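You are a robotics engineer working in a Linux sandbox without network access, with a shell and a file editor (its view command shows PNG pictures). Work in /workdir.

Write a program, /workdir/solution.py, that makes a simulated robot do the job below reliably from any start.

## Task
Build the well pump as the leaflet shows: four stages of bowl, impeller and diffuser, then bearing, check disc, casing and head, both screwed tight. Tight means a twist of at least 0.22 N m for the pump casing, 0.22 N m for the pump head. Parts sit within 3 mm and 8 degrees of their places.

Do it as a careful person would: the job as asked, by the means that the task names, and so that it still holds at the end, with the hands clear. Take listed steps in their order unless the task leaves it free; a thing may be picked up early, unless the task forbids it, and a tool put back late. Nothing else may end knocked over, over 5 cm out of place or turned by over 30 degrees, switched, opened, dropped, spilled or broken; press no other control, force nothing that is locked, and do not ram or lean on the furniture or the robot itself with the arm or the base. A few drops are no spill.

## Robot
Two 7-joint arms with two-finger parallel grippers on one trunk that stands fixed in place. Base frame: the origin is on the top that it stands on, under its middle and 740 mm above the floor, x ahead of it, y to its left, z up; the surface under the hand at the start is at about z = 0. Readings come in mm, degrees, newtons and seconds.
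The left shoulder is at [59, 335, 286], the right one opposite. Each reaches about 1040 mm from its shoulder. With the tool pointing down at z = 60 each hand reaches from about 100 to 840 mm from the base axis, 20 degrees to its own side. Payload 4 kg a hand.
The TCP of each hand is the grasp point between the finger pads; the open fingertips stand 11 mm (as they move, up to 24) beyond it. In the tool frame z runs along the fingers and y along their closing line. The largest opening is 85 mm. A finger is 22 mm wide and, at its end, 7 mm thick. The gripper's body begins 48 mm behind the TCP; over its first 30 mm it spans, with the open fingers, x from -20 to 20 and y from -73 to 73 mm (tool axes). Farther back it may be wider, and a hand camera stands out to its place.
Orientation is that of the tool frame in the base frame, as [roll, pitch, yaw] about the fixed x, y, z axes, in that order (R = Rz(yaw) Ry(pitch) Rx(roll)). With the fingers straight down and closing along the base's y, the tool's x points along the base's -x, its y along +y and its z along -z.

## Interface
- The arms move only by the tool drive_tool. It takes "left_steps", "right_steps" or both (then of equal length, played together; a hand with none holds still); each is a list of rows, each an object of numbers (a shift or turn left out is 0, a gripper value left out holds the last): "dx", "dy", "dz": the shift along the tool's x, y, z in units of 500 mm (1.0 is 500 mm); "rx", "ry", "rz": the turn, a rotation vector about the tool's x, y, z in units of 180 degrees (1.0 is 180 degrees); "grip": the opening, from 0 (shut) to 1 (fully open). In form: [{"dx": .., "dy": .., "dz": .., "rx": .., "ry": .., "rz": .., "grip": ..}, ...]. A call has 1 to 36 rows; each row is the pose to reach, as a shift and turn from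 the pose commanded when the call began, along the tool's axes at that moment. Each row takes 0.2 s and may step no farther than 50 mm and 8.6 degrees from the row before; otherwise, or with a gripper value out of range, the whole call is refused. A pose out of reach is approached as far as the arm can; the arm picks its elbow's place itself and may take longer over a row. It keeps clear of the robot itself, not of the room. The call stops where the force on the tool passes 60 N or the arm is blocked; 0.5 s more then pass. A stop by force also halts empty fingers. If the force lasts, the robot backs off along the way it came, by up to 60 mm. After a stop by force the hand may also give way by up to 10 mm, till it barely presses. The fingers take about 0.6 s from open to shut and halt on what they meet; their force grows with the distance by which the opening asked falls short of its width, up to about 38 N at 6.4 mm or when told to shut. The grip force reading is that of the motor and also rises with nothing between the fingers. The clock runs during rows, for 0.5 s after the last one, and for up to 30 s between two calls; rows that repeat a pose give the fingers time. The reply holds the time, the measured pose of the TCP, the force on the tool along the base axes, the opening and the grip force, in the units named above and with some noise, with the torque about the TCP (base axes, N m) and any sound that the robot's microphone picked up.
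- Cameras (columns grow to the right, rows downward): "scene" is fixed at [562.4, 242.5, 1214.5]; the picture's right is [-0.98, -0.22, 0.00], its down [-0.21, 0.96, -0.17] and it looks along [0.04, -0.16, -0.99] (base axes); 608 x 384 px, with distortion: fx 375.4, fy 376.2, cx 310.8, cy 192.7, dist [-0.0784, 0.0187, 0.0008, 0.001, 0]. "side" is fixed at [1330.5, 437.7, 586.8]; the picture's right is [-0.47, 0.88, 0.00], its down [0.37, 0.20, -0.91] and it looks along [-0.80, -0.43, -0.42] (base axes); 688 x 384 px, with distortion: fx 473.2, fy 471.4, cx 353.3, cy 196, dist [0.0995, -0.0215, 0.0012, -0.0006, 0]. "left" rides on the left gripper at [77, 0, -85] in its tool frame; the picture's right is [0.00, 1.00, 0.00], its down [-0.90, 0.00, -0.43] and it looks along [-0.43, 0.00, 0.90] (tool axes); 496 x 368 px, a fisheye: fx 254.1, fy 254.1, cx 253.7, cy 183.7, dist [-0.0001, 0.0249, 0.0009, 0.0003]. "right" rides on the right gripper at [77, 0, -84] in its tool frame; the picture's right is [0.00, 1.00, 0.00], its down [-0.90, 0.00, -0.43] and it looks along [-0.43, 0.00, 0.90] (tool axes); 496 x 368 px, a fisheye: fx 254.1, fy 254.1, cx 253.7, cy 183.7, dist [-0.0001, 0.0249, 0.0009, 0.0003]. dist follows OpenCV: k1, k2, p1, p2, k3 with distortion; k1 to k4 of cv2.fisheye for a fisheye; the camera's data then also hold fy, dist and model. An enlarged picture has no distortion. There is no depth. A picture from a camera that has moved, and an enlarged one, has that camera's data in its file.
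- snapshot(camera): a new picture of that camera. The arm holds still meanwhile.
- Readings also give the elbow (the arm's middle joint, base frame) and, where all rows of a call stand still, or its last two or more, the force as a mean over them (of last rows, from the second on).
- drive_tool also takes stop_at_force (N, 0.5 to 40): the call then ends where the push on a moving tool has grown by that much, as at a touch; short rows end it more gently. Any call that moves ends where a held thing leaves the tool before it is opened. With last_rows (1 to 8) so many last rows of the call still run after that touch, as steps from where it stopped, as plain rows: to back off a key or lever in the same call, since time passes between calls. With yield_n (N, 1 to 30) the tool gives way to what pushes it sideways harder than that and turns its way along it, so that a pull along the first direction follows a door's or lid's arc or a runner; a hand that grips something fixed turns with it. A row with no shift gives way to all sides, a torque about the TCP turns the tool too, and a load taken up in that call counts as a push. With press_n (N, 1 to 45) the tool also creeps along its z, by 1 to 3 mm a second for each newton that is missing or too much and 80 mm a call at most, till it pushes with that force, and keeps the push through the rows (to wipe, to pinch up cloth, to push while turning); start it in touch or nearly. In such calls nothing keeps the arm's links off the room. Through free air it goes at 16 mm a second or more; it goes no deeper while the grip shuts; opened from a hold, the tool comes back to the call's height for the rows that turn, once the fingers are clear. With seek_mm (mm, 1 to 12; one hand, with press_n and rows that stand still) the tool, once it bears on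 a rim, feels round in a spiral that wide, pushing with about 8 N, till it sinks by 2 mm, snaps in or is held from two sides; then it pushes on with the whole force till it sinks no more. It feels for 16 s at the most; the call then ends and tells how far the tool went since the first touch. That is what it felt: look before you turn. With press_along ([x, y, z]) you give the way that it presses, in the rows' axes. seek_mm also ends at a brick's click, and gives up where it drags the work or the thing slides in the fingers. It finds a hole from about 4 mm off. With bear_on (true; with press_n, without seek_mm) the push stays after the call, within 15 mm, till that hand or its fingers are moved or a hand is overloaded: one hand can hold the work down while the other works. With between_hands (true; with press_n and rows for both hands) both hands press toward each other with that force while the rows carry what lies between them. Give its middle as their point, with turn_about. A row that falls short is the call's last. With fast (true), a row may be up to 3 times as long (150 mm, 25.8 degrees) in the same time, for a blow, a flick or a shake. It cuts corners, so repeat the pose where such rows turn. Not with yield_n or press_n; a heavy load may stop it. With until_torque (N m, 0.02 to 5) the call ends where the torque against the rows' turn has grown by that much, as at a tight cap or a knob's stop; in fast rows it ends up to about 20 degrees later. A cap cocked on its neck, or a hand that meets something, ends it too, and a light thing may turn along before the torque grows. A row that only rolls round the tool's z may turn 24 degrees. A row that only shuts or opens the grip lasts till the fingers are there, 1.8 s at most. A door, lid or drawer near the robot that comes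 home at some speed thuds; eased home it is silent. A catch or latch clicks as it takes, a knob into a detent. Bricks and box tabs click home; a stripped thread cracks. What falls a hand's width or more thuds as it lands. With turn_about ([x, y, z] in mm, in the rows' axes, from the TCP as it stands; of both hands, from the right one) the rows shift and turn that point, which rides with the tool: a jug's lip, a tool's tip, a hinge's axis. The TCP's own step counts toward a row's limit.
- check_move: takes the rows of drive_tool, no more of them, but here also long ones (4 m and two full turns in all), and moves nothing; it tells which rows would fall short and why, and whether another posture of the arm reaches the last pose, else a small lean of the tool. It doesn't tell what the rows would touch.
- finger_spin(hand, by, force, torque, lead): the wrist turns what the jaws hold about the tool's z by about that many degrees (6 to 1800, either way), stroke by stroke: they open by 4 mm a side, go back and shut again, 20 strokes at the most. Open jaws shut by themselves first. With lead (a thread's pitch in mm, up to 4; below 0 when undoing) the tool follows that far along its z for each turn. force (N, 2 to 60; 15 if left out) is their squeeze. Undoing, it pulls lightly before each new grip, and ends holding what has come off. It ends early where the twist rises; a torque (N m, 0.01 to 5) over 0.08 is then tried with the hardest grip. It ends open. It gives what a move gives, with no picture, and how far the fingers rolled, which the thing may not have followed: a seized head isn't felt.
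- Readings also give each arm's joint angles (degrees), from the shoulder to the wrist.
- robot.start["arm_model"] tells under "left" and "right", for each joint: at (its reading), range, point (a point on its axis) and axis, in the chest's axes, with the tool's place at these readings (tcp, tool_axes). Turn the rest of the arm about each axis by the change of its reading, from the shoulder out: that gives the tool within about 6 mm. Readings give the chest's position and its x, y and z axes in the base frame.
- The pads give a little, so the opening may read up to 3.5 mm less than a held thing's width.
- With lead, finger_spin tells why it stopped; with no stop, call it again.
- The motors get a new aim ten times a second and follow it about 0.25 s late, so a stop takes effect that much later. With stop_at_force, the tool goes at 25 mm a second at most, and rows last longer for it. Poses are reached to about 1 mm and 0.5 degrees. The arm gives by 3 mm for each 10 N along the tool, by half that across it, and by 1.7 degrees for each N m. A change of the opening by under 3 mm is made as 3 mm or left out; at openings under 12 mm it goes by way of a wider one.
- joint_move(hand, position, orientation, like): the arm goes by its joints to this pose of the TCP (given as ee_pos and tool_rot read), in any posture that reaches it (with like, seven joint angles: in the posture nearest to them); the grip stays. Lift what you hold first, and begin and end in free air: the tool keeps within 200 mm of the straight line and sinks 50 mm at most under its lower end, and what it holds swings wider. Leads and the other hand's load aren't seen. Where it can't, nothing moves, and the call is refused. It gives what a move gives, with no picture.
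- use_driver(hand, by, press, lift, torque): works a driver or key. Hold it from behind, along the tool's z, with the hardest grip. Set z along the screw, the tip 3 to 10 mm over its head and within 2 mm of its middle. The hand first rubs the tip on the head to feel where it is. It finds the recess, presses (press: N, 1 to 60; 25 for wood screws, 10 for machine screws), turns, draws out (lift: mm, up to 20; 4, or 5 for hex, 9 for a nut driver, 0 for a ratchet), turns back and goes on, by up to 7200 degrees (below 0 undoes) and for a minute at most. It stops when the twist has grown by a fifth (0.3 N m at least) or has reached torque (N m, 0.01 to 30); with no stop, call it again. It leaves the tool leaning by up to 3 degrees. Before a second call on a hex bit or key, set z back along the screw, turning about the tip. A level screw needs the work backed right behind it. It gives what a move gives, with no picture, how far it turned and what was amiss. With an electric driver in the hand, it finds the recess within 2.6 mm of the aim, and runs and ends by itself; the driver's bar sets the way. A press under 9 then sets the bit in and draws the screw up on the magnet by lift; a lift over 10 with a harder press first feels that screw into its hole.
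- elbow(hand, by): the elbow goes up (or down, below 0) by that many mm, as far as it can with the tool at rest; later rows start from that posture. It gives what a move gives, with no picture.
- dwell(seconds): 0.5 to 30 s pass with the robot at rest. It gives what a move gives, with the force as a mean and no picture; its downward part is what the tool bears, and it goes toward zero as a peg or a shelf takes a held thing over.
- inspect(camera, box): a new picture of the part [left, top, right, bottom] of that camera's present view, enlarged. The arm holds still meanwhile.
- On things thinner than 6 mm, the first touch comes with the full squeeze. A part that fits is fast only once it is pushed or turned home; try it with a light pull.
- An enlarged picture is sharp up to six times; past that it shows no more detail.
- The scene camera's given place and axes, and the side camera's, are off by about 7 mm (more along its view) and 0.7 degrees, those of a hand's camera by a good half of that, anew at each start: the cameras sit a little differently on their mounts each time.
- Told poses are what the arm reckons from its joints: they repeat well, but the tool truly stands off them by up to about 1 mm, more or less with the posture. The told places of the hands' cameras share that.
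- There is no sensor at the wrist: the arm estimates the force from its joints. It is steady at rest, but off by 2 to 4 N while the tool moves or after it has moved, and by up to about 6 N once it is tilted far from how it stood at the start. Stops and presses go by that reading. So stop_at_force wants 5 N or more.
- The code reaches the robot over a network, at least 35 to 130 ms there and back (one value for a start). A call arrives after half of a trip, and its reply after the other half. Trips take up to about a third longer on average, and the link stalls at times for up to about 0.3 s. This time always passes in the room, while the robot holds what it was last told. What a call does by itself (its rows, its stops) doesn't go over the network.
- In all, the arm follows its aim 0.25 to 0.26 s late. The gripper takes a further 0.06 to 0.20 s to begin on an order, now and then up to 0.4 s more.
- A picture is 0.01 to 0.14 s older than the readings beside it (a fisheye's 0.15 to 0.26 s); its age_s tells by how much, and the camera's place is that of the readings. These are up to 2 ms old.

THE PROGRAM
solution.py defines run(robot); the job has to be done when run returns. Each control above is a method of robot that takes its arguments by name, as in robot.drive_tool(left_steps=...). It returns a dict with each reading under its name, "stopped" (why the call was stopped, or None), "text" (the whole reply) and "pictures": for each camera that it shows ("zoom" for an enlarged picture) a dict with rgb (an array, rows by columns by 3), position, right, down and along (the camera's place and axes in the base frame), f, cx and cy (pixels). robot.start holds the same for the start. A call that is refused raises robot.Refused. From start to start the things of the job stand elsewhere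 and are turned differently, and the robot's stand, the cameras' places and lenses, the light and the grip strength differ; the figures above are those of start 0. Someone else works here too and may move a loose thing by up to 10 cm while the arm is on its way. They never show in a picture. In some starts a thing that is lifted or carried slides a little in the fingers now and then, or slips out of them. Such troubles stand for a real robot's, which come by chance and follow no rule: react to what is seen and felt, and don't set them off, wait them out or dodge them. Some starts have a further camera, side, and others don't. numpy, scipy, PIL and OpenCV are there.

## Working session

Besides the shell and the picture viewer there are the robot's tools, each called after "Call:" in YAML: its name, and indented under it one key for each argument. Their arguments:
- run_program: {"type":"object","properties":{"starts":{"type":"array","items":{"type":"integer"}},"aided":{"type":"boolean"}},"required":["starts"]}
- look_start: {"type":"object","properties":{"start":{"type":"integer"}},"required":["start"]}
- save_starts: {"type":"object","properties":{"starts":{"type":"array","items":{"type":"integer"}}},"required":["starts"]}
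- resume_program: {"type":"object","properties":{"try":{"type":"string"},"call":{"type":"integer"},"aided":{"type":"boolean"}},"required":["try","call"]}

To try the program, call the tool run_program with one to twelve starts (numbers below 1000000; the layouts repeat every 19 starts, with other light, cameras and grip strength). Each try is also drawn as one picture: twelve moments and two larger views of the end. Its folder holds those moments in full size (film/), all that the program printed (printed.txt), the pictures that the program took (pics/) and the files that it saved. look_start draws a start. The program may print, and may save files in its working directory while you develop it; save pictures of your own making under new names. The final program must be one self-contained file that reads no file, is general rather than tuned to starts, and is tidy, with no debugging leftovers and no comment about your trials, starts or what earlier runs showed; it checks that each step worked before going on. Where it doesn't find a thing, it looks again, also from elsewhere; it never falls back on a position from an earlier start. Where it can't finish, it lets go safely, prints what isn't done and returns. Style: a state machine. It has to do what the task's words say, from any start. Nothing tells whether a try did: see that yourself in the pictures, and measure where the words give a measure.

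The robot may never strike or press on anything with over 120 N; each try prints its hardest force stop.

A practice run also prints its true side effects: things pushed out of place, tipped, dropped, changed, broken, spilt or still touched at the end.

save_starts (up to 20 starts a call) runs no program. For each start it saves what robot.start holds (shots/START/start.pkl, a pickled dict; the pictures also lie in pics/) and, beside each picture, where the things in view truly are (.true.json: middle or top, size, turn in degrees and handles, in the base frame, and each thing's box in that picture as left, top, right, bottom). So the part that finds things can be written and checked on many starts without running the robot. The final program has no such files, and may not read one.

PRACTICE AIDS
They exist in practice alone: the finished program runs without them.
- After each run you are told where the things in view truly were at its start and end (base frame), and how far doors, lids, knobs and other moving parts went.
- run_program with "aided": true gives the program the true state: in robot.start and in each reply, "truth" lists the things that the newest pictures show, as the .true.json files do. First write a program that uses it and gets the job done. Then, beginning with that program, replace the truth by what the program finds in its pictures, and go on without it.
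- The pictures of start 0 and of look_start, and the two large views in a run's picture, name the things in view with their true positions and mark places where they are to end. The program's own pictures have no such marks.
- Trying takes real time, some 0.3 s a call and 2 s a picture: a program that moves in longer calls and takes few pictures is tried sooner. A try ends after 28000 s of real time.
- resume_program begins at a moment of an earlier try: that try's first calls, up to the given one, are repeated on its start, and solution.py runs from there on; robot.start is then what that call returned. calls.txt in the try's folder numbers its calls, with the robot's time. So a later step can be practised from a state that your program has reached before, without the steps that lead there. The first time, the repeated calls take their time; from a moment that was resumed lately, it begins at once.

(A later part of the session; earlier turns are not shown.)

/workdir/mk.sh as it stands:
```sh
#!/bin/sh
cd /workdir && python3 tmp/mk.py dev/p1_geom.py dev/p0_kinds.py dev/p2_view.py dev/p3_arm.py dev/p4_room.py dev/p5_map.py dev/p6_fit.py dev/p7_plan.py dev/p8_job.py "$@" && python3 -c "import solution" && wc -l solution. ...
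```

```bash
cd /workdir && sed -n 1,290p dev/p8_job.py
```

```text
# ---------------------------------------------------------------- the job

@dataclass(frozen=True)
class Step:
    """A step of the leaflet: to put a part on with its underside at the seat's height, or to screw it down."""
    kind: Kind
    seat: float
    screw: bool = False

    def __str__(self):
        return f"{'screw down' if self.screw else 'put on'} the {self.kind.name}"


STEPS = [Step(kind, seat + 25 * stage) for stage in range(4) for kind, seat in ((BOWL, 63), (IMPELLER, 66), (DIFFUSER, 74))]
DISC_STEP = Step(DISC, 175)
STEPS += [Step(BEARING, 163), DISC_STEP, Step(CASING, 61), Step(CASING, 61, True), Step(HEAD, 189), Step(HEAD, 189, True)]
PITCH, THREAD = 2.0, 6.0   # of both screw joints: the advance in one turn, and in all
TIGHT = 0.35               # N m, well over the 0.22 that is asked for
MOST_SETBACKS = 8          # in one step


class Job:
    """The state machine.  Each state is a method that does one thing, checks it, and returns the next state."""

    def __init__(self, robot):
        self.robot = robot
        self.arms = [Arm(robot, side) for side in ("left", "right")]
        self.room = Room(self.arms)
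        self.steps = list(STEPS)
        self.arm, self.pick, self.hold = self.arms[0], None, None
        self.scene_shift = np.zeros(3)
        self.upper_end, self.upside_down = None, False   # of the casing: its bearing on the table; in the hand
        self.lost_at, self.lookouts = None, None
        self.tally, self.looks = Counter(), 0            # of setbacks by step; at the present part

    def run(self):
        state = self.find_pump
        while state:
            try:
                if self.hold and not self.is_holding and state not in (self.recover, self.give_up):
                    raise Trouble("the part is no longer in the hand")
                state = state()
            except (Trouble, self.robot.Refused, ValueError) as trouble:
                print(f"Setback in the step to {self.steps[0]} ({state.__name__}): {trouble}")
                self.tally[self.steps[0]] += 1
                state = self.recover if self.setbacks < MOST_SETBACKS else self.give_up

    @property
    def kind(self):
        return self.steps[0].kind

    @property
    def seat(self):
        return self.steps[0].seat

    @property
    def setbacks(self):
        return self.tally[self.steps[0]]

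    @property
    def is_holding(self):
        return self.hold is not None and abs(self.arm.gap - self.hold.width) < 4

    @property
    def height(self):
        """The height of the held part's underside."""
        return self.hold.frame(self.arm)[0][2]

    @property
    def other_arm(self):
        return next(arm for arm in self.arms if arm is not self.arm)

    def use(self, arm):
        """Makes this the working arm; the other one keeps out of its way."""
        if arm is not self.arm:
            self.arm.park()
            self.arm = arm

    def take_up(self, stance):
        """Gets ready to set out from the stance."""
        self.use(stance.arm)
        if stance.q is PARKED:
            self.arm.park()

    def go_if_clear(self, pose, gap=85):
        """Takes the empty hand over the top to the pose if there is a clear way; tells whether it did."""
        def route(start):
            level = max(pose.p[2], start.p[2], 270)
            return [start.raised_to(level), pose.raised_to(level), pose]

        for stance in Stance.choices(self.arm):
            if self.room.rehearse(stance, [(goal, gap) for goal in route(stance.pose)]):
                self.take_up(stance)
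                self.arm.move(*route(self.arm.pose), gap=gap, rest=3)
                return True
        return False

    def reach(self, spot, pose_at, gap=85):
        """Takes either hand to pose_at(az) for some az that it can manage at the spot; tells whether it did."""
        for arm in (self.arm, self.other_arm):
            self.use(arm)
            if any(self.go_if_clear(pose_at(arm.radial(spot) + turned), gap) for turned in (0, 30, -30, 60, -60, 100, -100)):
                arm.settle()
                return True
        return False

    def look_round(self, missing=None):
        view = self.arm.look()
        return self.room.notice(view, view.p, min(view.p[2], 450), missing)

    def scene(self, box=None):
        picture = (self.robot.inspect(camera="scene", box=box)["pictures"]["zoom"] if box
                   else self.robot.snapshot(camera="scene")["pictures"]["scene"])
        view = View.of(picture)
        return replace(view, p=view.p + self.scene_shift)

    # ------------------------------------------------------------ getting to know the table

    def sight_pump(self, view):
        """The base and the leaflet as this view shows them: a list of at most one (score, leaflet, pump)."""
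        table = TableMap(view, (450, 0), 660, self.room.screens(), cell=4.0)
        score, pump, yaw = table.plate()
        return [(*table.leaflet(pump, yaw), at_height(pump, 0))] if score > 0.45 else []

    def find_pump(self):
        """Looks for the base and the leaflet with three cameras, and trusts the view that the others bear out best."""
        sights = [sight for arm in self.arms for sight in self.sight_pump(arm.look())]
        for arm in self.arms:
            arm.park()
        sights += self.sight_pump(self.scene())
        if not sights:
            raise Trouble("the base is not to be seen")
        score, leaflet, pump = max(sights, key=lambda sight: sight[0] + sum(
            score for score, leaflet, _ in sights if norm(leaflet.foot - sight[1].foot) < 80))
        self.room.pump = sights[-1][2]
        if score > 0.35:
            self.room.leaflet = replace(leaflet, foot=leaflet.foot + self.room.pump - pump)
        return self.calibrate

    def calibrate(self):
        """Each hand's camera measures the base, and with it its own place on the hand."""
        room = self.room
        for arm in reversed(self.arms):
            if arm.pump is not None:
                continue
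            self.use(arm)
            views, score, way = [], 0, np.sign(arm.chain.shoulder[1])
            for turned in (20, 70, -50, -20, 45, -75):
                az = arm.radial(room.pump) + way * (turned + 7 * self.setbacks)
                if len(views) < 3 and self.go_if_clear(arm.over(room.pump, 360, az, 35)):
                    if score < 0.4:
                        wide = arm.look()
                        score, pump, yaw = TableMap(wide, wide.p, 160, []).plate()
                    views += [arm.look(pump, 95)] if score >= 0.4 else []
            if len(views) < 2:
                raise Trouble("the base was not seen from enough sides")
            mount, pump, yaw, share = calibrate(views, pump, yaw)
            if share < 0.55:
                raise Trouble("the base does not look as it should")
            arm.mount, arm.pump, arm.shaft_yaw = mount, pump, yaw
            self.scene_shift = self.scene_shift + pump - room.pump
            if room.leaflet:
                room.leaflet.foot += pump - room.pump
            room.pump, room.plate_yaw = pump, yaw
        return self.survey

    def survey(self):
        """Lists the loose parts from the scene camera and both hands' cameras."""
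        for arm in self.arms:
            arm.park()
        whole = self.scene()
        for middle in product((200, 700), (-400, 0, 400), (0,)):
            corners = whole.project(middle + grid(999, 300 * X, 300 * Y))
            low, high = (np.clip(end, 0, whole.size - 1) for end in (corners.min(0), corners.max(0)))
            if (high - low).min() > 40:
                self.room.notice(self.scene([int(v) for v in (*low, *high)]), middle, 320)
        for arm in (self.other_arm, self.arm):
            self.use(arm)
            self.look_round()
        return self.choose if self.lost_at is None else self.look_for_lost

    def look_for_lost(self):
        """Looks where a part left the hand."""
        spot, self.lost_at = self.lost_at, None
        if self.reach(spot, lambda az: self.arm.over(spot, 420, az, 30)):
            self.look_round()
            if len(self.candidates()) < sum(step.kind is self.kind and not step.screw for step in self.steps):
                self.look_round(self.kind)
        return self.probe if norm((spot - self.room.pump)[:2]) < 60 else self.review

    def search(self):
        """Looks at the next stretch of the table for a part of the wanted kind, or a trace of one."""
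        if self.lookouts is None:
            self.lookouts = [self.room.pump + radius * heading(angle + 15.0 * self.setbacks)
                             for radius, step in ((200, 72), (450, 36)) for angle in range(0, 360, step)]
            return self.survey
        while self.lookouts:
            spot = self.lookouts.pop(0)
            if spot[0] > 60 and self.reach(spot, lambda az: self.arm.over(spot, 420, az, 30)):
                self.look_round(self.kind)
                return self.choose
        self.lost_at = self.room.pump
        raise Trouble("no such part is to be seen")

    # ------------------------------------------------------------ taking a part

    def candidates(self):
        return [part for part in self.room.parts if part.kind is self.kind and len(self.room.failures_at(part)) < 3]

    def plan(self, parts, onward, seat=None):
        """Finds a way to take one of the parts and go on with it; tells whether there is one."""
        now, *parked = Stance.choices(self.arm)
        stances = [now, Stance.parked(self.other_arm), *parked]
        _, self.pick = plan_pick(self.room, stances, parts, lambda *held: onward(self.room, *held, seat), self.upper_end)
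        return self.pick is not None

    def choose(self):
        """Settles what to take next: a part for the pump, else one to set straight, else one that is in the way."""
        parts = self.candidates()
        if not parts:
            return self.search
        ready = [part for part in parts if not part.is_fallen]
        if self.plan(ready, plan_dock, self.seat):
            return self.approach
        if not all(part.measured for part in parts):
            return self.look_closer
        if self.plan(parts, plan_put_down, self.seat):
            return self.approach
        for margin in (15, 45, 90):
            if self.plan([other for other in self.room.parts if other not in parts and not self.room.failures_at(other)
                          and any(part.distance(other.p) < other.kind.radius + margin for part in parts)], plan_put_down):
                return self.approach
        self.room.parts = [part for part in self.room.parts if part not in parts]
        raise Trouble("there is no room to take it")

    def examine(self, part):
        """Measures the part and its neighbours from where the hand hovers; returns it as it now lies, or None."""
        room, arm, kind = self.room, self.arm, part.kind
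        self.looks += 1
        if self.looks > 16:
            raise Trouble("no such part could be taken")
        table = self.look_round()
        seen = min((new for new in room.parts if new.kind is kind and norm(new.p - part.p) < 2.2 * kind.doubt),
                   key=lambda new: norm(new.p - part.p), default=None)
        if seen is None:
            return None
        view = arm.look(at_height(seen.p, kind.radius / 2), max(kind.radius, kind.height / 2) + kind.doubt + 6)
        found = fit_posture(view, seen if kind is CASING else replace(seen, yaw=part.yaw))
        room.parts.remove(seen)
        if found.score < 0.58 or found.score < 0.85 and table.bears_out(found) < 0.4:
            room.failures += [(seen.p, arm.pose.az)] * (1 if seen.score > 0.4 else 3)
            return None
        room.parts.append(found)
        return found

    def look_closer(self):
        part = max((part for part in self.candidates() if not part.measured), key=lambda part: part.score)
        if self.reach(part.p, lambda az: self.arm.lookout(part, az)):
            self.examine(part)
        else:
            self.room.failures += [(part.p, 0.0)] * 3
        return self.choose

    def approach(self):
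        """Hovers over the chosen part and sees whether it can be taken as planned."""
        pick = self.pick
        self.take_up(pick.start)
        self.arm.move(*pick.approach(self.arm.pose), gap=85, rest=3)
        if pick.part.measured:
            return self.grasp
        self.arm.settle()
        part = self.examine(pick.part)
        if part is None or norm(part.p - pick.part.p) > 25 or part.is_fallen != pick.part.is_fallen:
            return self.choose
        alike = part.axes[:, 2] @ pick.part.axes[:, 2]
        if (abs(alike) if part.kind is CASING else alike) < 0.9:
            return self.choose
        self.pick = replace(pick, part=part, az=pick.az + (wrap(part.yaw - pick.az, 180) if part.tilt % 180 else 0))
        route = [(pose, pick.hold.opening) for pose in (self.pick.hover, self.pick.grasp)]
        return self.grasp if self.room.rehearse(Stance.now(self.arm), route, part) else self.choose

    def grasp(self):
        arm, pick = self.arm, self.pick
        self.room.failures.append((pick.part.p, pick.az))
        pick.part.measured = False
        arm.move(pick.hover, pick.grasp.shifted(pick.depth * UP), gap=pick.hold.opening, rest=2)
        if arm.feel(-pick.depth * UP, 10, 5.0):
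            raise Trouble("the fingers met something on their way down")
        arm.settle()
        arm.grip(0)
```

```bash
cd /workdir && sed -n 290,540p dev/p8_job.py; cat dev/dbg.py
```

```text
        arm.grip(0)
        if abs(arm.gap - pick.hold.width) > 3.5:
            raise Trouble(f"the fingers shut to {arm.gap:.0f} mm")
        self.hold, self.upside_down = pick.hold, False
        self.room.parts.remove(pick.part)
        self.room.failures.pop()
        arm.move(self.hold.aloft(arm.pose))
        return self.carry if self.hold.kind is self.kind else self.put_down

    # ------------------------------------------------------------ putting it on

    def gauge(self):
        """Measures how the part sits in the hand; tells whether the picture was clear."""
        arm, kind = self.arm, self.kind
        p, axes = self.hold.frame(arm)
        view = arm.look(p + axes[:, 2] * kind.circles[0][1], kind.radius + 10)
        shifts = grid(0.7, 6 * axes[:, 0], 0.7 * axes[:, 1], 6 * axes[:, 2])
        p, axes, share = fit_round(view, kind, p, axes, shifts, (3, 1, 3, 0.05, 0.05), kind.width)
        if share < 0.4:
            return False
        twist = bore_twist(view, p, axes) if kind is IMPELLER else 0.0
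        self.hold = replace(self.hold, offset=arm.axes.T @ (p - arm.p), twist=twist)
        return True

    def carry(self):
        """Brings the part over the shaft, upright and turned to fit."""
        arm = self.arm
        for _ in range(2 if self.kind is IMPELLER else 1):
            _, az = plan_dock(self.room, Stance.now(arm), self.hold, self.seat)
            if az is None:
                return self.put_down
            arm.move(self.hold.upright(arm.pump, self.hold.carry, az), rest=3)
            if not self.gauge():
                return self.put_down
        return self.insert

    def lower(self, to, force, step):
        """Lowers the part until its underside is at this height; tells whether it met something first."""
        return self.arm.feel(min(to - self.height, -0.5) * UP, force, step)

    def insert(self):
        """Threads the part onto the shaft and lowers it to its seat; after a setback it aims a little aside."""
        arm, hold, az = self.arm, self.hold, self.arm.pose.az
        if self.kind is IMPELLER:
            az += wrap(arm.shaft_yaw - hold.twist - az, 60)
        aim = arm.pump + (0.7 * heading(135.0 * self.setbacks) if self.setbacks > 1 else 0)
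        arm.move(hold.upright(aim, max(SHAFT_TOP, self.room.built) + 6, az))
        arm.settle()
        if self.kind is IMPELLER:
            self.lower(SHAFT_TOP - 4, 12, 1.5)
            return self.push_home
        for _ in range(3):
            if not self.lower(self.seat + 6, 12, 5.0):
                self.lower(self.seat - 10, 10, 1.0)
            if self.height > self.seat + 4.5:
                arm.seek()
            if self.height < self.seat + 4.5:
                return self.check
        raise Trouble(f"it sticks {self.height - self.seat:.0f} mm over its seat")

    def push_home(self):
        """Pushes the impeller down the shaft, on which it is a close fit.

        The arm gives way askew under the push, which would cant the impeller in the fingers.
        So it goes in short steps, and each takes away the sideways force that the last one left.
        """
        arm, unloaded, most = self.arm, self.arm.force, 40.0
        for _ in range(70):
            load, left = arm.force - unloaded, self.height - self.seat
            if load[2] > (40 if left > 3 else most) or left < -8:
                break
            most = min(load[2] + 12, 40) if left > 3 else most
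            step = 6.0 if left > 10 and self.height < SHAFT_TOP - 25 else 2.5
            arm.run([arm.pose.shifted(0.35 * at_height(load, 0) - step * UP)] * 2)
        arm.move(replace(arm.pose, p=arm.p))
        if self.height > SHAFT_TOP - 18:
            raise Trouble("it does not go onto the shaft")
        return self.check

    def measure(self, kind, low, high):
        """The height of such a part on the pump, looked for between these heights; None if it is not in the middle."""
        arm = self.arm
        p = at_height(arm.pump, (low + high) / 2)
        view = arm.look(p + kind.circles[0][1] * UP, kind.radius + 12)
        shifts = grid(0.7, 3 * X, 3 * Y, (high - low) / 2 * UP)
        p, _, share = fit_round(view, kind, p, turn(arm.pose.az * UP), shifts, (2, 2, 1 if kind is DISC else 20, 0.05, 0.05), arm.gap)
        return p[2] if share > 0.3 and norm((p - arm.pump)[:2]) < 2.8 else None

    def check(self):
        """Lets go and sees whether the part rests on its seat."""
        arm = self.arm
        arm.grip(self.hold.opening)
        height = self.measure(self.kind, self.height - 5, self.height + (9 if self.kind is IMPELLER else 5))
        if height is None or height > self.seat + 2.3:
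            if self.kind is not IMPELLER:
                arm.grip(0)
            raise Trouble("it does not rest on its seat")
        if self.kind is CASING and height < self.seat - THREAD / 2:
            arm.grip(0)
            self.upside_down = True
            self.lift()
            return self.put_down
        arm.move(self.hold.aloft(arm.pose).shifted(25 * UP))
        self.hold = None
        self.room.built = max(self.room.built, self.seat + self.kind.height)
        return self.advance

    def tighten(self):
        """Screws the part down from above until the twist rises, and sees that it has gone home."""
        if not self.reach(self.room.pump, lambda az: Pose(at_height(self.arm.pump, 280), az, 0.0), 76):
            raise Trouble("no hand can get over the pump")
        arm, rolled, stopped = self.arm, 0.0, None
        if arm.feel((self.seat + (131 if self.kind is CASING else 29) - 280) * UP, 10, 5.0):
            raise Trouble("the fingers met something on their way down")
        for _ in range(3):
            if not stopped:
                reply = arm.spin(by=1440, force=25, lead=PITCH, torque=TIGHT)
                rolled, stopped = rolled + reply["fingers rolled"], reply["stopped"]
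        if not stopped or "twist" not in stopped:
            raise Trouble(stopped or "the thread does not take")
        arm.grip(85)
        height = self.measure(self.kind, self.seat - 12, self.seat + 3)
        if rolled < 720 if height is None else height > self.seat - THREAD + 2.8:
            arm.spin(by=-rolled - 90, force=40)
            raise Trouble("it is cocked on its thread")
        arm.move(arm.pose.raised_to(290))
        return self.advance

    def advance(self):
        self.steps.pop(0)
        self.looks, self.lookouts = 0, None
        if not self.steps:
            return self.finish
        return self.tighten if self.steps[0].screw else self.choose

    def finish(self):
        self.park()
        print("The pump is built and screwed tight.")

    # ------------------------------------------------------------ when something goes wrong

    def lift(self):
        """Raises the held part clear of the pump, by feel while it is on the shaft."""
        if self.hold.docks and self.height < SHAFT_TOP + 20 and self.arm.feel((SHAFT_TOP + 20 - self.height) * UP, 40, 5.0):
            self.arm.grip(self.hold.opening)
            raise Trouble("it cannot be drawn off")
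        self.arm.move(self.hold.aloft(self.arm.pose))

    def put_down(self):
        """Sets the held part on a free spot, upright or nearer to it, to be taken afresh."""
        arm, hold, stance = self.arm, self.hold, Stance.now(self.arm)
        place = hold.kind is self.kind and plan_put_down(self.room, stance, hold, self.seat)[1]
        place = place or plan_put_down(self.room, stance, hold)[1]
        if not place:
            arm.park()
            raise Trouble("no free spot was within reach")
        down, part = place
        arm.move(hold.aloft(down), down.shifted(60 * UP))
        self.room.parts.append(part)
        if arm.feel(-50 * UP, 10, 5.0):
            raise Trouble("the spot is not free")
        arm.feel(-18 * UP, 7, 1.0)
        arm.grip(hold.opening)
        if hold.kind is CASING and (self.upside_down or self.upper_end is not None):
            self.upper_end = part.yaw + 180 * self.upside_down
        self.hold = None
        arm.move(hold.aloft(down))
        return self.review

    def review(self):
        """Sees whether the check disc, which only lies on the bearing, is still there for the casing to go over it."""
        pump, seat = self.room.pump, DISC_STEP.seat
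        if (self.kind is CASING and self.reach(pump, lambda az: self.arm.over(pump, 370, az, 30))
                and self.measure(DISC, seat - 3, seat + 3) is None):
            self.steps.insert(0, DISC_STEP)
            self.room.built, self.lost_at = seat + 5, pump
            raise Trouble("it has left its seat")
        return self.choose

    def probe(self):
        """Feels for a lost part on the pump, and takes hold of it if it is there."""
        hold = Hold.on(self.kind, 70 if self.kind is CASING else 30)
        _, az = plan_dock(self.room, Stance.now(self.arm), hold, self.seat)
        if az is None or not self.go_if_clear(hold.upright(self.arm.pump, CARRY + 10, az), hold.opening):
            return self.review
        arm = self.arm
        arm.settle()
        if arm.feel((self.seat - CARRY - 7) * UP, 8, 4.0):
            arm.move(arm.pose.shifted(2 * UP))
        arm.grip(0)
        if abs(arm.gap - hold.width) > 3:
            arm.grip(hold.opening)
            arm.move(hold.aloft(arm.pose))
            return self.review
        self.hold, self.upside_down = hold, False
        if self.kind is IMPELLER:
            return self.push_home
        self.lift()
        return self.carry

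    def recover(self):
        """Takes stock after a setback."""
        arm = self.arm
        arm.read(self.robot.dwell(seconds=2))
        self.looks, self.lookouts = 0, None
        if self.is_holding:
            self.lift()
            return self.put_down
        if self.hold:
            self.lost_at, self.hold, self.upper_end = at_height(arm.p, 0), None, None
        if self.room.pump is None:
            return self.find_pump
        if any(arm.pump is None for arm in self.arms):
            return self.calibrate
        arm.grip(max(arm.gap + 8, 28))
        if self.setbacks % 3 == 0:
            self.room.failures.clear()
        if self.steps[0].screw:
            arm.park()
            return self.tighten
        return self.survey

    def park(self):
        for arm in (self.arm, self.other_arm):
            with suppress(Trouble, self.robot.Refused):
                arm.park()

    def give_up(self):
        """Sets down what is held, takes the hands away and tells what is left to do."""
        with suppress(Trouble, self.robot.Refused):
            if self.is_holding:
                self.lift()
                self.put_down()
        with suppress(Trouble, self.robot.Refused):
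            if self.is_holding:
                self.arm.feel(-self.arm.p[2] * UP, 8, 3.0)
            self.arm.grip(self.arm.gap + 12)
        self.park()
        print("Not done: " + "; ".join(map(str, self.steps)) + ".")


def run(robot):
    Job(robot).run()
import time as _t, pickle as _pk, os as _os
np.set_printoptions(precision=1, suppress=True, linewidth=220)
_LOG = open('log.txt', 'w'); _J = [None]; _last = {}; _FITS = []; _N = [0, 0]
def _log(*a): print(f"[{_N[0]} {_last.get('time', 0):.0f}s]", *a, file=_LOG, flush=True)
class _Spy:
    def __init__(s, r): s._r = r; s.start = r.start; s.Refused = r.Refused
    def __getattr__(s, k):
        f = getattr(s._r, k)
        def g(**kw):
            r = f(**kw); _N[0] += 1; _last.update({k: v for k, v in r.items() if k != 'pictures'})
            if r.get('pictures') and k in ('snapshot', 'inspect'): _N[1] += 1
            ex = [l for l in r['text'].split('\n') if not l.startswith(('left_', 'right_', 'chest', 'time', 'Picture', 'picture')) and 'as was asked' not in l and 'joints allow' not in l and 'so far' not in l and l.strip()]
            if ex and k not in ('snapshot', 'inspect'): _log('   text', k, str(ex)[:300])
            return r
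        return g
def _wrap_state(name):
    f = getattr(Job, name)
    def g(self):
        a = self.arm; _log(name, 18 - len(self.steps), self.steps and self.kind.name, a.side[0], a.p, f'az {a.pose.az:.0f} lean {a.pose.lean:.0f} gap {a.gap}')
        t = _t.process_time()
        try: r = f(self)
        except Exception as e: _log('   !!', repr(e)[:250], self.arm.p, self.arm.gap, self.arm.q); raise
        if name == 'choose' and self.pick: k = self.pick; _log('   pick', k.start.arm.side, k.part.p, k.part.kind.name, f'az {k.az:.0f} lean {k.lean} up {k.hold.lean:.0f} cpu {_t.process_time() - t:.1f}')
        if name == 'calibrate': _log('   cal', *[(a.mount.round(2).tolist(), a.pump.round(2).tolist(), round(a.shaft_yaw, 2)) for a in self.arms], self.room.leaflet)
        if name == 'survey': _log('   parts', [(p.kind.name[:4], int(p.p[0]), int(p.p[1])) for p in self.room.parts])
        return r
    g.__name__ = name; setattr(Job, name, g)
for _n in 'find_pump calibrate survey search choose approach grasp carry insert check tighten finish put_down recover give_up inspect_pump look_closer look_for_lost probe push_home review'.split():
    if hasattr(Job, _n): _wrap_state(_n)
def _keep(tag, view, **kw):
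    _FITS.append(dict(tag=tag, call=_N[0], state=_J[0] and len(_J[0].steps), view=dict(p=view.p, axes=view.axes, focal=view.focal, middle=view.middle, model=view.model, dist=view.dist), png=cv2.imencode('.png', view.rgb.astype(np.uint8))[1], truth=_last.get('truth'), arm=(_J[0].arm.p, _J[0].arm.axes, _J[0].arm.gap), **kw))
    with open('fits.pkl', 'ab') as f: _pk.dump(_FITS.pop(), f)
def _near(name, p):
    c = [t for t in _last.get('truth') or [] if name in t['name']]
    return [(t['centre'], t['yaw'], t['tilt']) for t in sorted(c, key=lambda t: norm(np.array(t['centre']) - p))[:1]]
_fr = fit_round
def fit_round(view, kind, p, axes, *a, **k):
    import sys
    r = _fr(view, kind, p, axes, *a, **k); tag = sys._getframe(1).f_code.co_name
    if tag == 'fit_posture': return r
    _log('   fit', tag, kind.name, r[0], 'd', (r[0] - p) @ axes, 't', turn_of(axes.T @ r[1]), f'share {r[2]:.2f}', _near(kind.name, r[0]))
    _keep(tag, view, kind=kind.name, p0=p, axes0=axes, out=r, args=(a, k) if tag != 'approach' else None); return r
_fp = fit_posture
def fit_posture(view, part):
    r = _fp(view, part); _log('   posture', part.kind.name, part.p, '->', r.p, f'yaw {r.yaw:.0f} tilt {r.tilt:.0f} score {r.score:.2f}', _near(part.kind.name, r.p))
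    _keep('posture', view, kind=part.kind.name, p0=part.p, yaw0=part.yaw, out=(r.p, r.yaw, r.tilt, r.score)); return r
_send = Arm.send
def _s2(self, origin, axes, poses, *a, **k):
    q0 = self.q; r = _send(self, origin, axes, poses, *a, **k)
    if len(poses) > 4 and not r:
        with open('moves.pkl', 'ab') as f: _pk.dump((self.side, q0, [(p.p, p.az, p.lean) for p in poses], self.q, _N[0]), f)
    return r
Arm.send = _s2
_cal = calibrate
def calibrate(*a):
    r = _cal(*a); _log(f'   share {r[3]:.2f} views {len(a[0])}'); return r
_feel = Arm.feel
def _f2(self, shift, force, step):
    r = _feel(self, shift, force, step); j = _J[0]
    if r or j.hold: _log('   feel', shift[2].round(1), force, r, 'F', self.force, 'part', j.hold and self.pump is not None and j.hold.frame(self)[0] - self.pump)
    return r
Arm.feel = _f2
_notice = Room.notice
def _n2(self, view, middle, reach, missing=None):
    old = list(self.parts); _tb = _notice(self, view, middle, reach, missing)
    _log('   traces' if missing else '   seen', [(p.kind.name[:4], int(p.p[0]), int(p.p[1]), round(float(p.score), 2)) for p in self.parts if p not in old and (not missing or p.kind is missing)])
    _keep('notice', view, middle=middle, reach=reach, balls=self.screens(), leaflet=self.leaflet and (self.leaflet.foot, self.leaflet.back, self.leaflet.wall))
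    return _tb
Room.notice = _n2
def run(robot):
    t = _t.time(); _J[0] = j = Job(_Spy(robot)); j.run(); _log('end', _N, f'real {_t.time() - t:.0f}s cpu {_t.process_time():.0f}')

_run = Arm.run
def _r2(self, poses, gap=None):
    _run(self, poses, gap)
    if len(poses) == 2 and _J[0].hold and _J[0].hold.kind is IMPELLER and poses[0] is poses[1]: _PUSH.append(f'{_J[0].height:.0f}/{self.force[2]:.0f}/{norm(self.force[:2]):.0f}')
    elif _PUSH: _log('   push', *_PUSH); _PUSH.clear()
_PUSH = []; Arm.run = _r2
_seek = Arm.seek
def _k2(self):
    _seek(self); _log('   seek', self.force, _J[0].hold.frame(self)[0] - self.pump, self.gap)
Arm.seek = _k2
```

```bash
cd /workdir && cat dev/p6_fit.py && ./mk.sh dev/dbg.py && cat tmp/mk.py && cat lg
```

```text
# ---------------------------------------------------------------- fitting outlines to close-up pictures
# An outline is an array of points (n, 2, 3): each place with the direction across the edge there.

def circle(radius, height, count=60):
    normals = heading(np.arange(count) * 360 / count)
    return np.stack([radius * normals + height * UP, normals], 1)


def polygon(distances, half_lengths, height, count):
    """The sides of a polygon, the first facing along x."""
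    sides = []
    for i, (distance, half) in enumerate(zip(distances, half_lengths)):
        normal = heading(i * 360 / len(distances))
        points = distance * normal + height * UP + np.linspace(-half, half, count)[:, None] * np.cross(UP, normal)
        sides.append(np.stack([points, 0 * points + normal], 1))
    return np.vstack(sides)


def hexagon(across, height):
    return polygon([across / 2] * 6, [0.21 * across] * 6, height, 7)


def placed(outline, p, axes):
    return outline @ axes.T + np.stack([p, np.zeros(3)])


def edge_strength(view, outline, offsets, blur, light=1.0):
    """How fast the colour changes across each point of the outline, at these offsets from it."""
    colours, shown = view.sample(outline[:, :1] + outline[:, 1:] * offsets[:, None])
    step = offsets[1] - offsets[0]
    slope = gaussian_filter1d(tones(colours, 128.0) * (light, 1, 1), blur / step, axis=1, order=1) / step
    return np.linalg.norm(slope, axis=2) * shown.all(1)[:, None]


def fit_outlines(scene, x, expected, spread, reaches, light=1.0, least_blur=0.2):
    """Adjusts x until the outlines lie on the nearest edges; scene(x) gives (view, outline) pairs.

    Returns x, which keeps to the expected values within their spread, and the share of the points that fit.
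    """
    for reach in reaches:
        offsets, blur, marks = np.linspace(-1.5 * reach, 1.5 * reach, 61), max(least_blur, reach / 8), []
        grain = max(0.02, 0.018 * light / blur)
        for view, outline in scene(x):
            strength = edge_strength(view, outline, offsets, blur, light)
            best = (strength * np.exp(-0.5 * (offsets / reach) ** 2))[:, 1:-1].argmax(1) + 1
            left, peak, right = (strength[np.arange(len(best)), best + i] for i in (-1, 0, 1))
            found = offsets[best] + 0.025 * reach * np.clip((left - right) / (left - 2 * peak + right - 1e-9), -1, 1)
            points, normals = outline[:, 0], outline[:, 1]
            pixels = view.project(points + normals * found[:, None])
            across = view.project(points + normals * (found[:, None] + 1)) - pixels
            marks.append((pixels, across / (across ** 2).sum(1, keepdims=True), peak > grain))

        def misses(x):
            return np.concatenate([((view.project(outline[:, 0]) - pixels) * across).sum(1)[seen]
                                   for (view, outline), (pixels, across, seen) in zip(scene(x), marks)])

        def residuals(x):
            miss = misses(x) * 4 / reach
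            return np.concatenate([miss / np.sqrt(1 + miss ** 2) * np.sqrt(60 / max(len(miss), 60)),
                                   (x - expected) / spread])

        x = least_squares(residuals, x, method="lm", max_nfev=150).x
    return x, (np.abs(misses(x)) < reach / 2).sum() / sum(len(seen) for _, _, seen in marks)


def contrast(view, outlines, width):
    """For each point of the outlines, how clearly the colours differ this far to its two sides (0 to 1)."""
    inner, outer = (tones(view.sample(outlines[:, :, 0] + outlines[:, :, 1] * side)[0], 128.0)
                    for side in (-width, width))
    return np.minimum(np.linalg.norm(inner - outer, axis=2) / 0.2, 1)


def grid(step, *reaches):
    """Shifts that fill a box; each reach is a vector from its middle to one of its faces."""
    shares = np.meshgrid(*[np.linspace(-1, 1, 2 * int(np.ceil(norm(reach) / step)) + 1) for reach in reaches])
    return np.stack(shares, -1).reshape(-1, len(reaches)) @ np.array(reaches, float)


def shifted(outline, shifts):
    return outline + np.stack([shifts, 0 * shifts], 1)[:, None]


def fit_round(view, kind, p, axes, shifts, spread, gap=np.inf):
    """A part near the given frame, tried at the shifts: its place, its axes and the share of its edges that fit.

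    spread tells how far it may be off along its three axes and tilted about the first two.
    Fingers that stand a gap apart along the second axis hide what lies beyond them.
    """
    outline = np.vstack([circle(*edge) for edge in kind.circles])
    if kind is CASING:
        outline = np.vstack([outline, flanks((view.p - p) @ axes)])
    outline = outline[np.abs(outline[:, 0, 1]) < gap / 2]
    scores = contrast(view, shifted(placed(outline, p, axes), shifts), 0.5).sum(1)
    levels = np.digitize(shifts @ axes[:, 2], (99,) if kind is CASING else (-1.5, 1.5))

    def frame(x):
        return p + axes @ x[:3], axes @ turn([x[3], x[4], 0])

    def fit(level):
        first = np.append(shifts[(scores * (levels == level)).argmax()] @ axes, [0, 0])
        return fit_outlines(lambda x: [(view, placed(outline, *frame(x)))], first, np.zeros(5), np.array(spread), (1.0, 0.7, 0.5))

    x, share = max(map(fit, set(levels)), key=lambda result: result[1] - 0.075 * abs(result[0][2]) / spread[2])
    return *frame(x), share


def bore_twist(view, p, axes):
    """How the impeller's hexagonal bore is turned in its frame, from the directions of the edges round it."""
    x, y = np.meshgrid(*[np.arange(-6, 6, 0.1)] * 2, indexing="ij")
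    colours, _ = view.sample(p + np.dstack([x, y, 0 * x + IMPELLER.height]) @ axes.T)
    along_x, along_y = np.gradient(cv2.GaussianBlur(tones(colours, 128.0), (0, 0), 2.0), axis=(0, 1))
    slope = along_x + 1j * along_y
    on_rim = between(np.abs((slope.conj() * (x + 1j * y)[..., None]).real) / (np.abs(slope) + 1e-9), 3.7, 4.9)
    votes = np.minimum(np.abs(slope), 0.05) * on_rim * (np.hypot(x, y) < 5.5)[..., None] * np.exp(6j * np.angle(slope))
    return float(np.degrees(np.angle(votes.sum())) / 6)


def flanks(eye):
    """The two sides of the upright casing as they show from this point."""
    normals = heading(bearing(eye) + np.array([1, -1]) * np.degrees(np.arccos(27.6 / max(norm(eye[:2]), 28))))
    return np.array([(27.6 * normal + z * UP, normal) for normal in normals for z in np.linspace(88, 128, 30)])


def flank_pair(view, p, yaw):
    """The best pair of sharp, straight edges for a casing that lies near p at this yaw: score, middle and yaw."""
    x, y = np.meshgrid(np.arange(-58, 59, 1.5), np.arange(-42, 42.1, 0.25), indexing="ij")
    profile = tones(view.sample(p + np.dstack([x, y, 0 * x + 31]) @ turn(yaw * UP).T)[0], 128.0).mean(0)
    sharp, soft = (gaussian_filter1d(profile, blur, axis=0, order=1) for blur in (1.2, 5.0))
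    edges, apart = gaussian_filter1d(np.linalg.norm(sharp - soft, axis=1) ** 0.5, 1.5), 223
    scores = edges[apart:] * edges[:-apart]
    return scores.max(), *(p + (y[0, scores.argmax()] + apart / 8) * heading(yaw + 90))[:2], yaw


def fit_lying_casing(view, part):
    """The casing as it shows from above if it lies on the table."""
    arc = np.radians(np.linspace(-65, 65, 20))
    ends = [((68 * s, 28 * np.sin(a), 28 + 28 * np.cos(a)), (s, 0, 0)) for s in (1, -1) for a in arc]
    sides = [((x, 27.9 * s, 31), (0, s, 0)) for s in (1, -1) for x in np.linspace(-62, 62, 20)]
    outline = np.array(ends + sides)
    shifts, tries = grid(2.5, CASING.doubt * X, CASING.doubt * Y), []
    for yaw in part.yaw + np.arange(-9, 10, 3):
        scores = contrast(view, shifted(placed(outline, part.p, turn(yaw * UP)), shifts), 1.6).sum(1)
        tries.append((scores.max(), *(part.p + shifts[scores.argmax()])[:2], yaw))
    _, *p, yaw = max(tries)
    _, *p, yaw = max(flank_pair(view, at_height(p, 0), yaw + askew) for askew in np.arange(-7, 7.1, 0.4))
    p, along = at_height(p, 0), heading(yaw)
    x, share = fit_outlines(lambda x: [(view, placed(outline, p + x[0] * along, turn(yaw * UP)))], np.zeros(1), 0, 5,
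                            (2.5, 1.5), least_blur=0.5)
    return Part(CASING, p + x[0] * along, yaw, 90, share)


def silhouette(part, eye):
    """The edges of the part's cylinders that show from this point."""
    eye, edges = (eye - part.underside) @ part.axes, []
    for radius, low, high in part.kind.shape:
        edges += [(point, np.cross(UP, normal)) for z in (low, high) for point, normal in circle(radius, z, int(2 * radius))]
        if norm(eye[:2]) > radius:
            sides = heading(bearing(eye) + np.array([1, -1]) * np.degrees(np.arccos(radius / norm(eye[:2]))))
            edges += [(radius * side + z * UP, UP) for side in sides for z in np.arange(low + 1.5, high, 3)]
    points, tangents = np.moveaxis(np.array(edges), 1, 0)
    rays = unit(eye - points)
    steps = points[:, None] + rays[:, None] * np.arange(1, 40, 3)[:, None]
    solid = np.array([upright((0, 0), radius, high - low) + low * np.eye(8)[2] for radius, low, high in part.kind.shape])
    shown = cylinder_distance(steps.reshape(-1, 3), solid).reshape(len(points), -1).min(1) > -0.05
    return np.stack([points, unit(np.cross(tangents, rays))], 1)[shown]


def fit_tilted(view, part, shifts):
    """The part at about its tilt, tried at the shifts and all yaws; scored by the share of its edges that show."""
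    kind, tries, is_level = part.kind, [], part.tilt % 180 == 0
    for yaw in range(0, 1 if is_level else 360, 15):
        guess = replace(part, yaw=yaw)
        scores = contrast(view, shifted(guess.placed(silhouette(guess, view.p)), shifts), 2.0).mean(1)
        tries.append((scores.max(), *(part.p + shifts[scores.argmax()]), yaw, part.tilt))
    x = expected = np.array(max(tries)[1:])
    for reach in (3.0, 2.0, 1.2):
        outline = silhouette(Part(kind, x[:3], *x[3:]), view.p)
        x, _ = fit_outlines(lambda x: [(view, Part(kind, x[:3], *x[3:]).placed(outline))], x, expected,
                            np.array([20, 20, 6, 30, 0.05 if is_level else 10]), (reach,))
    part = Part(kind, x[:3], *x[3:])
    return replace(part, score=contrast(view, part.placed(outline)[None], 0.6).mean())


def fit_posture(view, part):
    """Where and how the part lies, with the share of its edges that fit as its score.

    One that is nearly level counts as level, and as raised if it leans on something.
    """
    kind, spot = part.kind, at_height(part.p, 0)
    box = kind.doubt * X, kind.doubt * Y
    if kind is CASING:
        fits = [fit_lying_casing(view, part)]
    else:
        p, _, share = fit_round(view, kind, spot, np.eye(3), grid(0.7, *box), (20, 20, 0.05, 0.05, 0.05))
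        fits = [Part(kind, at_height(p, 0), score=share)]
    if fits[0].score < 0.85:
        fits += [fit_tilted(view, Part(kind, spot, 0.0, tilt), grid(2.0, *box)) for tilt in kind.tilts]
    best = max(fits, key=lambda fit: fit.score + (0.05 if fit is fits[0] else 0))
    if abs(best.tilt) < 45:
        upturned = bool(kind.marked) and not shows_top(view, best)
        lowest = best.cylinder[2] - kind.height / 2 + upturned * (sum(kind.shape[0][1:]) - kind.height)
        best = replace(best, p=at_height(best.p, lowest), tilt=180 * upturned)
    elif len(kind.shape) == 1 and abs(wrap(best.yaw - part.yaw)) > 90:
        best = replace(best, yaw=best.yaw + 180, tilt=180 - best.tilt)
    return replace(best, p=at_height(best.p, best.p[2] if best.p[2] > 4.5 else 0), measured=True)


def shows_top(view, part):
    """Whether the face that looks up is the part's upper one, which is not plain."""
    x, y = np.meshgrid(*[np.arange(-25, 25, 0.25)] * 2)
    colours, _ = view.sample(part.underside + np.dstack([x, y, 0 * x + part.kind.circles[0][1]]) @ part.axes.T)
    slope = np.gradient(cv2.GaussianBlur(tones(colours, 128.0), (0, 0), 1.2), 0.25, axis=(0, 1))
    return np.percentile(np.linalg.norm(slope, axis=(0, 3))[between(np.hypot(x, y), *part.kind.marked)], 85) > 0.1


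PLATE = polygon([60, 50, 60, 50], [42, 52, 42, 52], 5.6, 20)
BRASS, SHAFT = circle(28.05, 54.5), hexagon(8, 172.7)


def calibrate(views, pump, yaw):
    """From views above the bare base: the camera's mount, the pump's place and turn, and the share that fits."""
    x = expected = np.array([0, 0, 0, 0, 0, 0, pump[0], pump[1], yaw], float)
    for outline, reaches in ((PLATE, (14, 8, 4)), (np.vstack([PLATE, BRASS]), (3, 2)),
                             (np.vstack([PLATE, BRASS, SHAFT]), (1.5, 1, 0.7))):
        def scene(x, outline=outline):
            return [(view.corrected(x[:6]), placed(outline, at_height(x[6:], 0), turn(x[8] * UP))) for view in views]

        x, share = fit_outlines(scene, x, expected, np.array([6, 6, 6, 0.6, 0.6, 0.6, 50, 50, 50]), reaches, light=0.3)
    return x[:6], at_height(x[6:], 0), x[8], share
1833 solution.py
import sys,glob
s=''.join(open(f).read().rstrip('\n')+'\n\n\n' for f in sys.argv[1:]).rstrip('\n')+'\n'
open('solution.py','w').write(s)
#!/usr/bin/env python3
import sys,re,ast
w=int(sys.argv[2]) if len(sys.argv)>2 else 170
for l in open(f'/workdir/runs/{sys.argv[1]}/log.txt'):
    l=l.rstrip()
    if '   seen [' in l and len(sys.argv)<4: continue
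    if '   text ' in l:
        l=re.sub(r'''"(left|right) joints allow[^"]*",? ?|'hardest press[^']*',? ?|'stops so far[^']*',? ?''','',l)
        if l.endswith('[]'): continue
    print(re.sub(r' +',' ',l)[:w])
```

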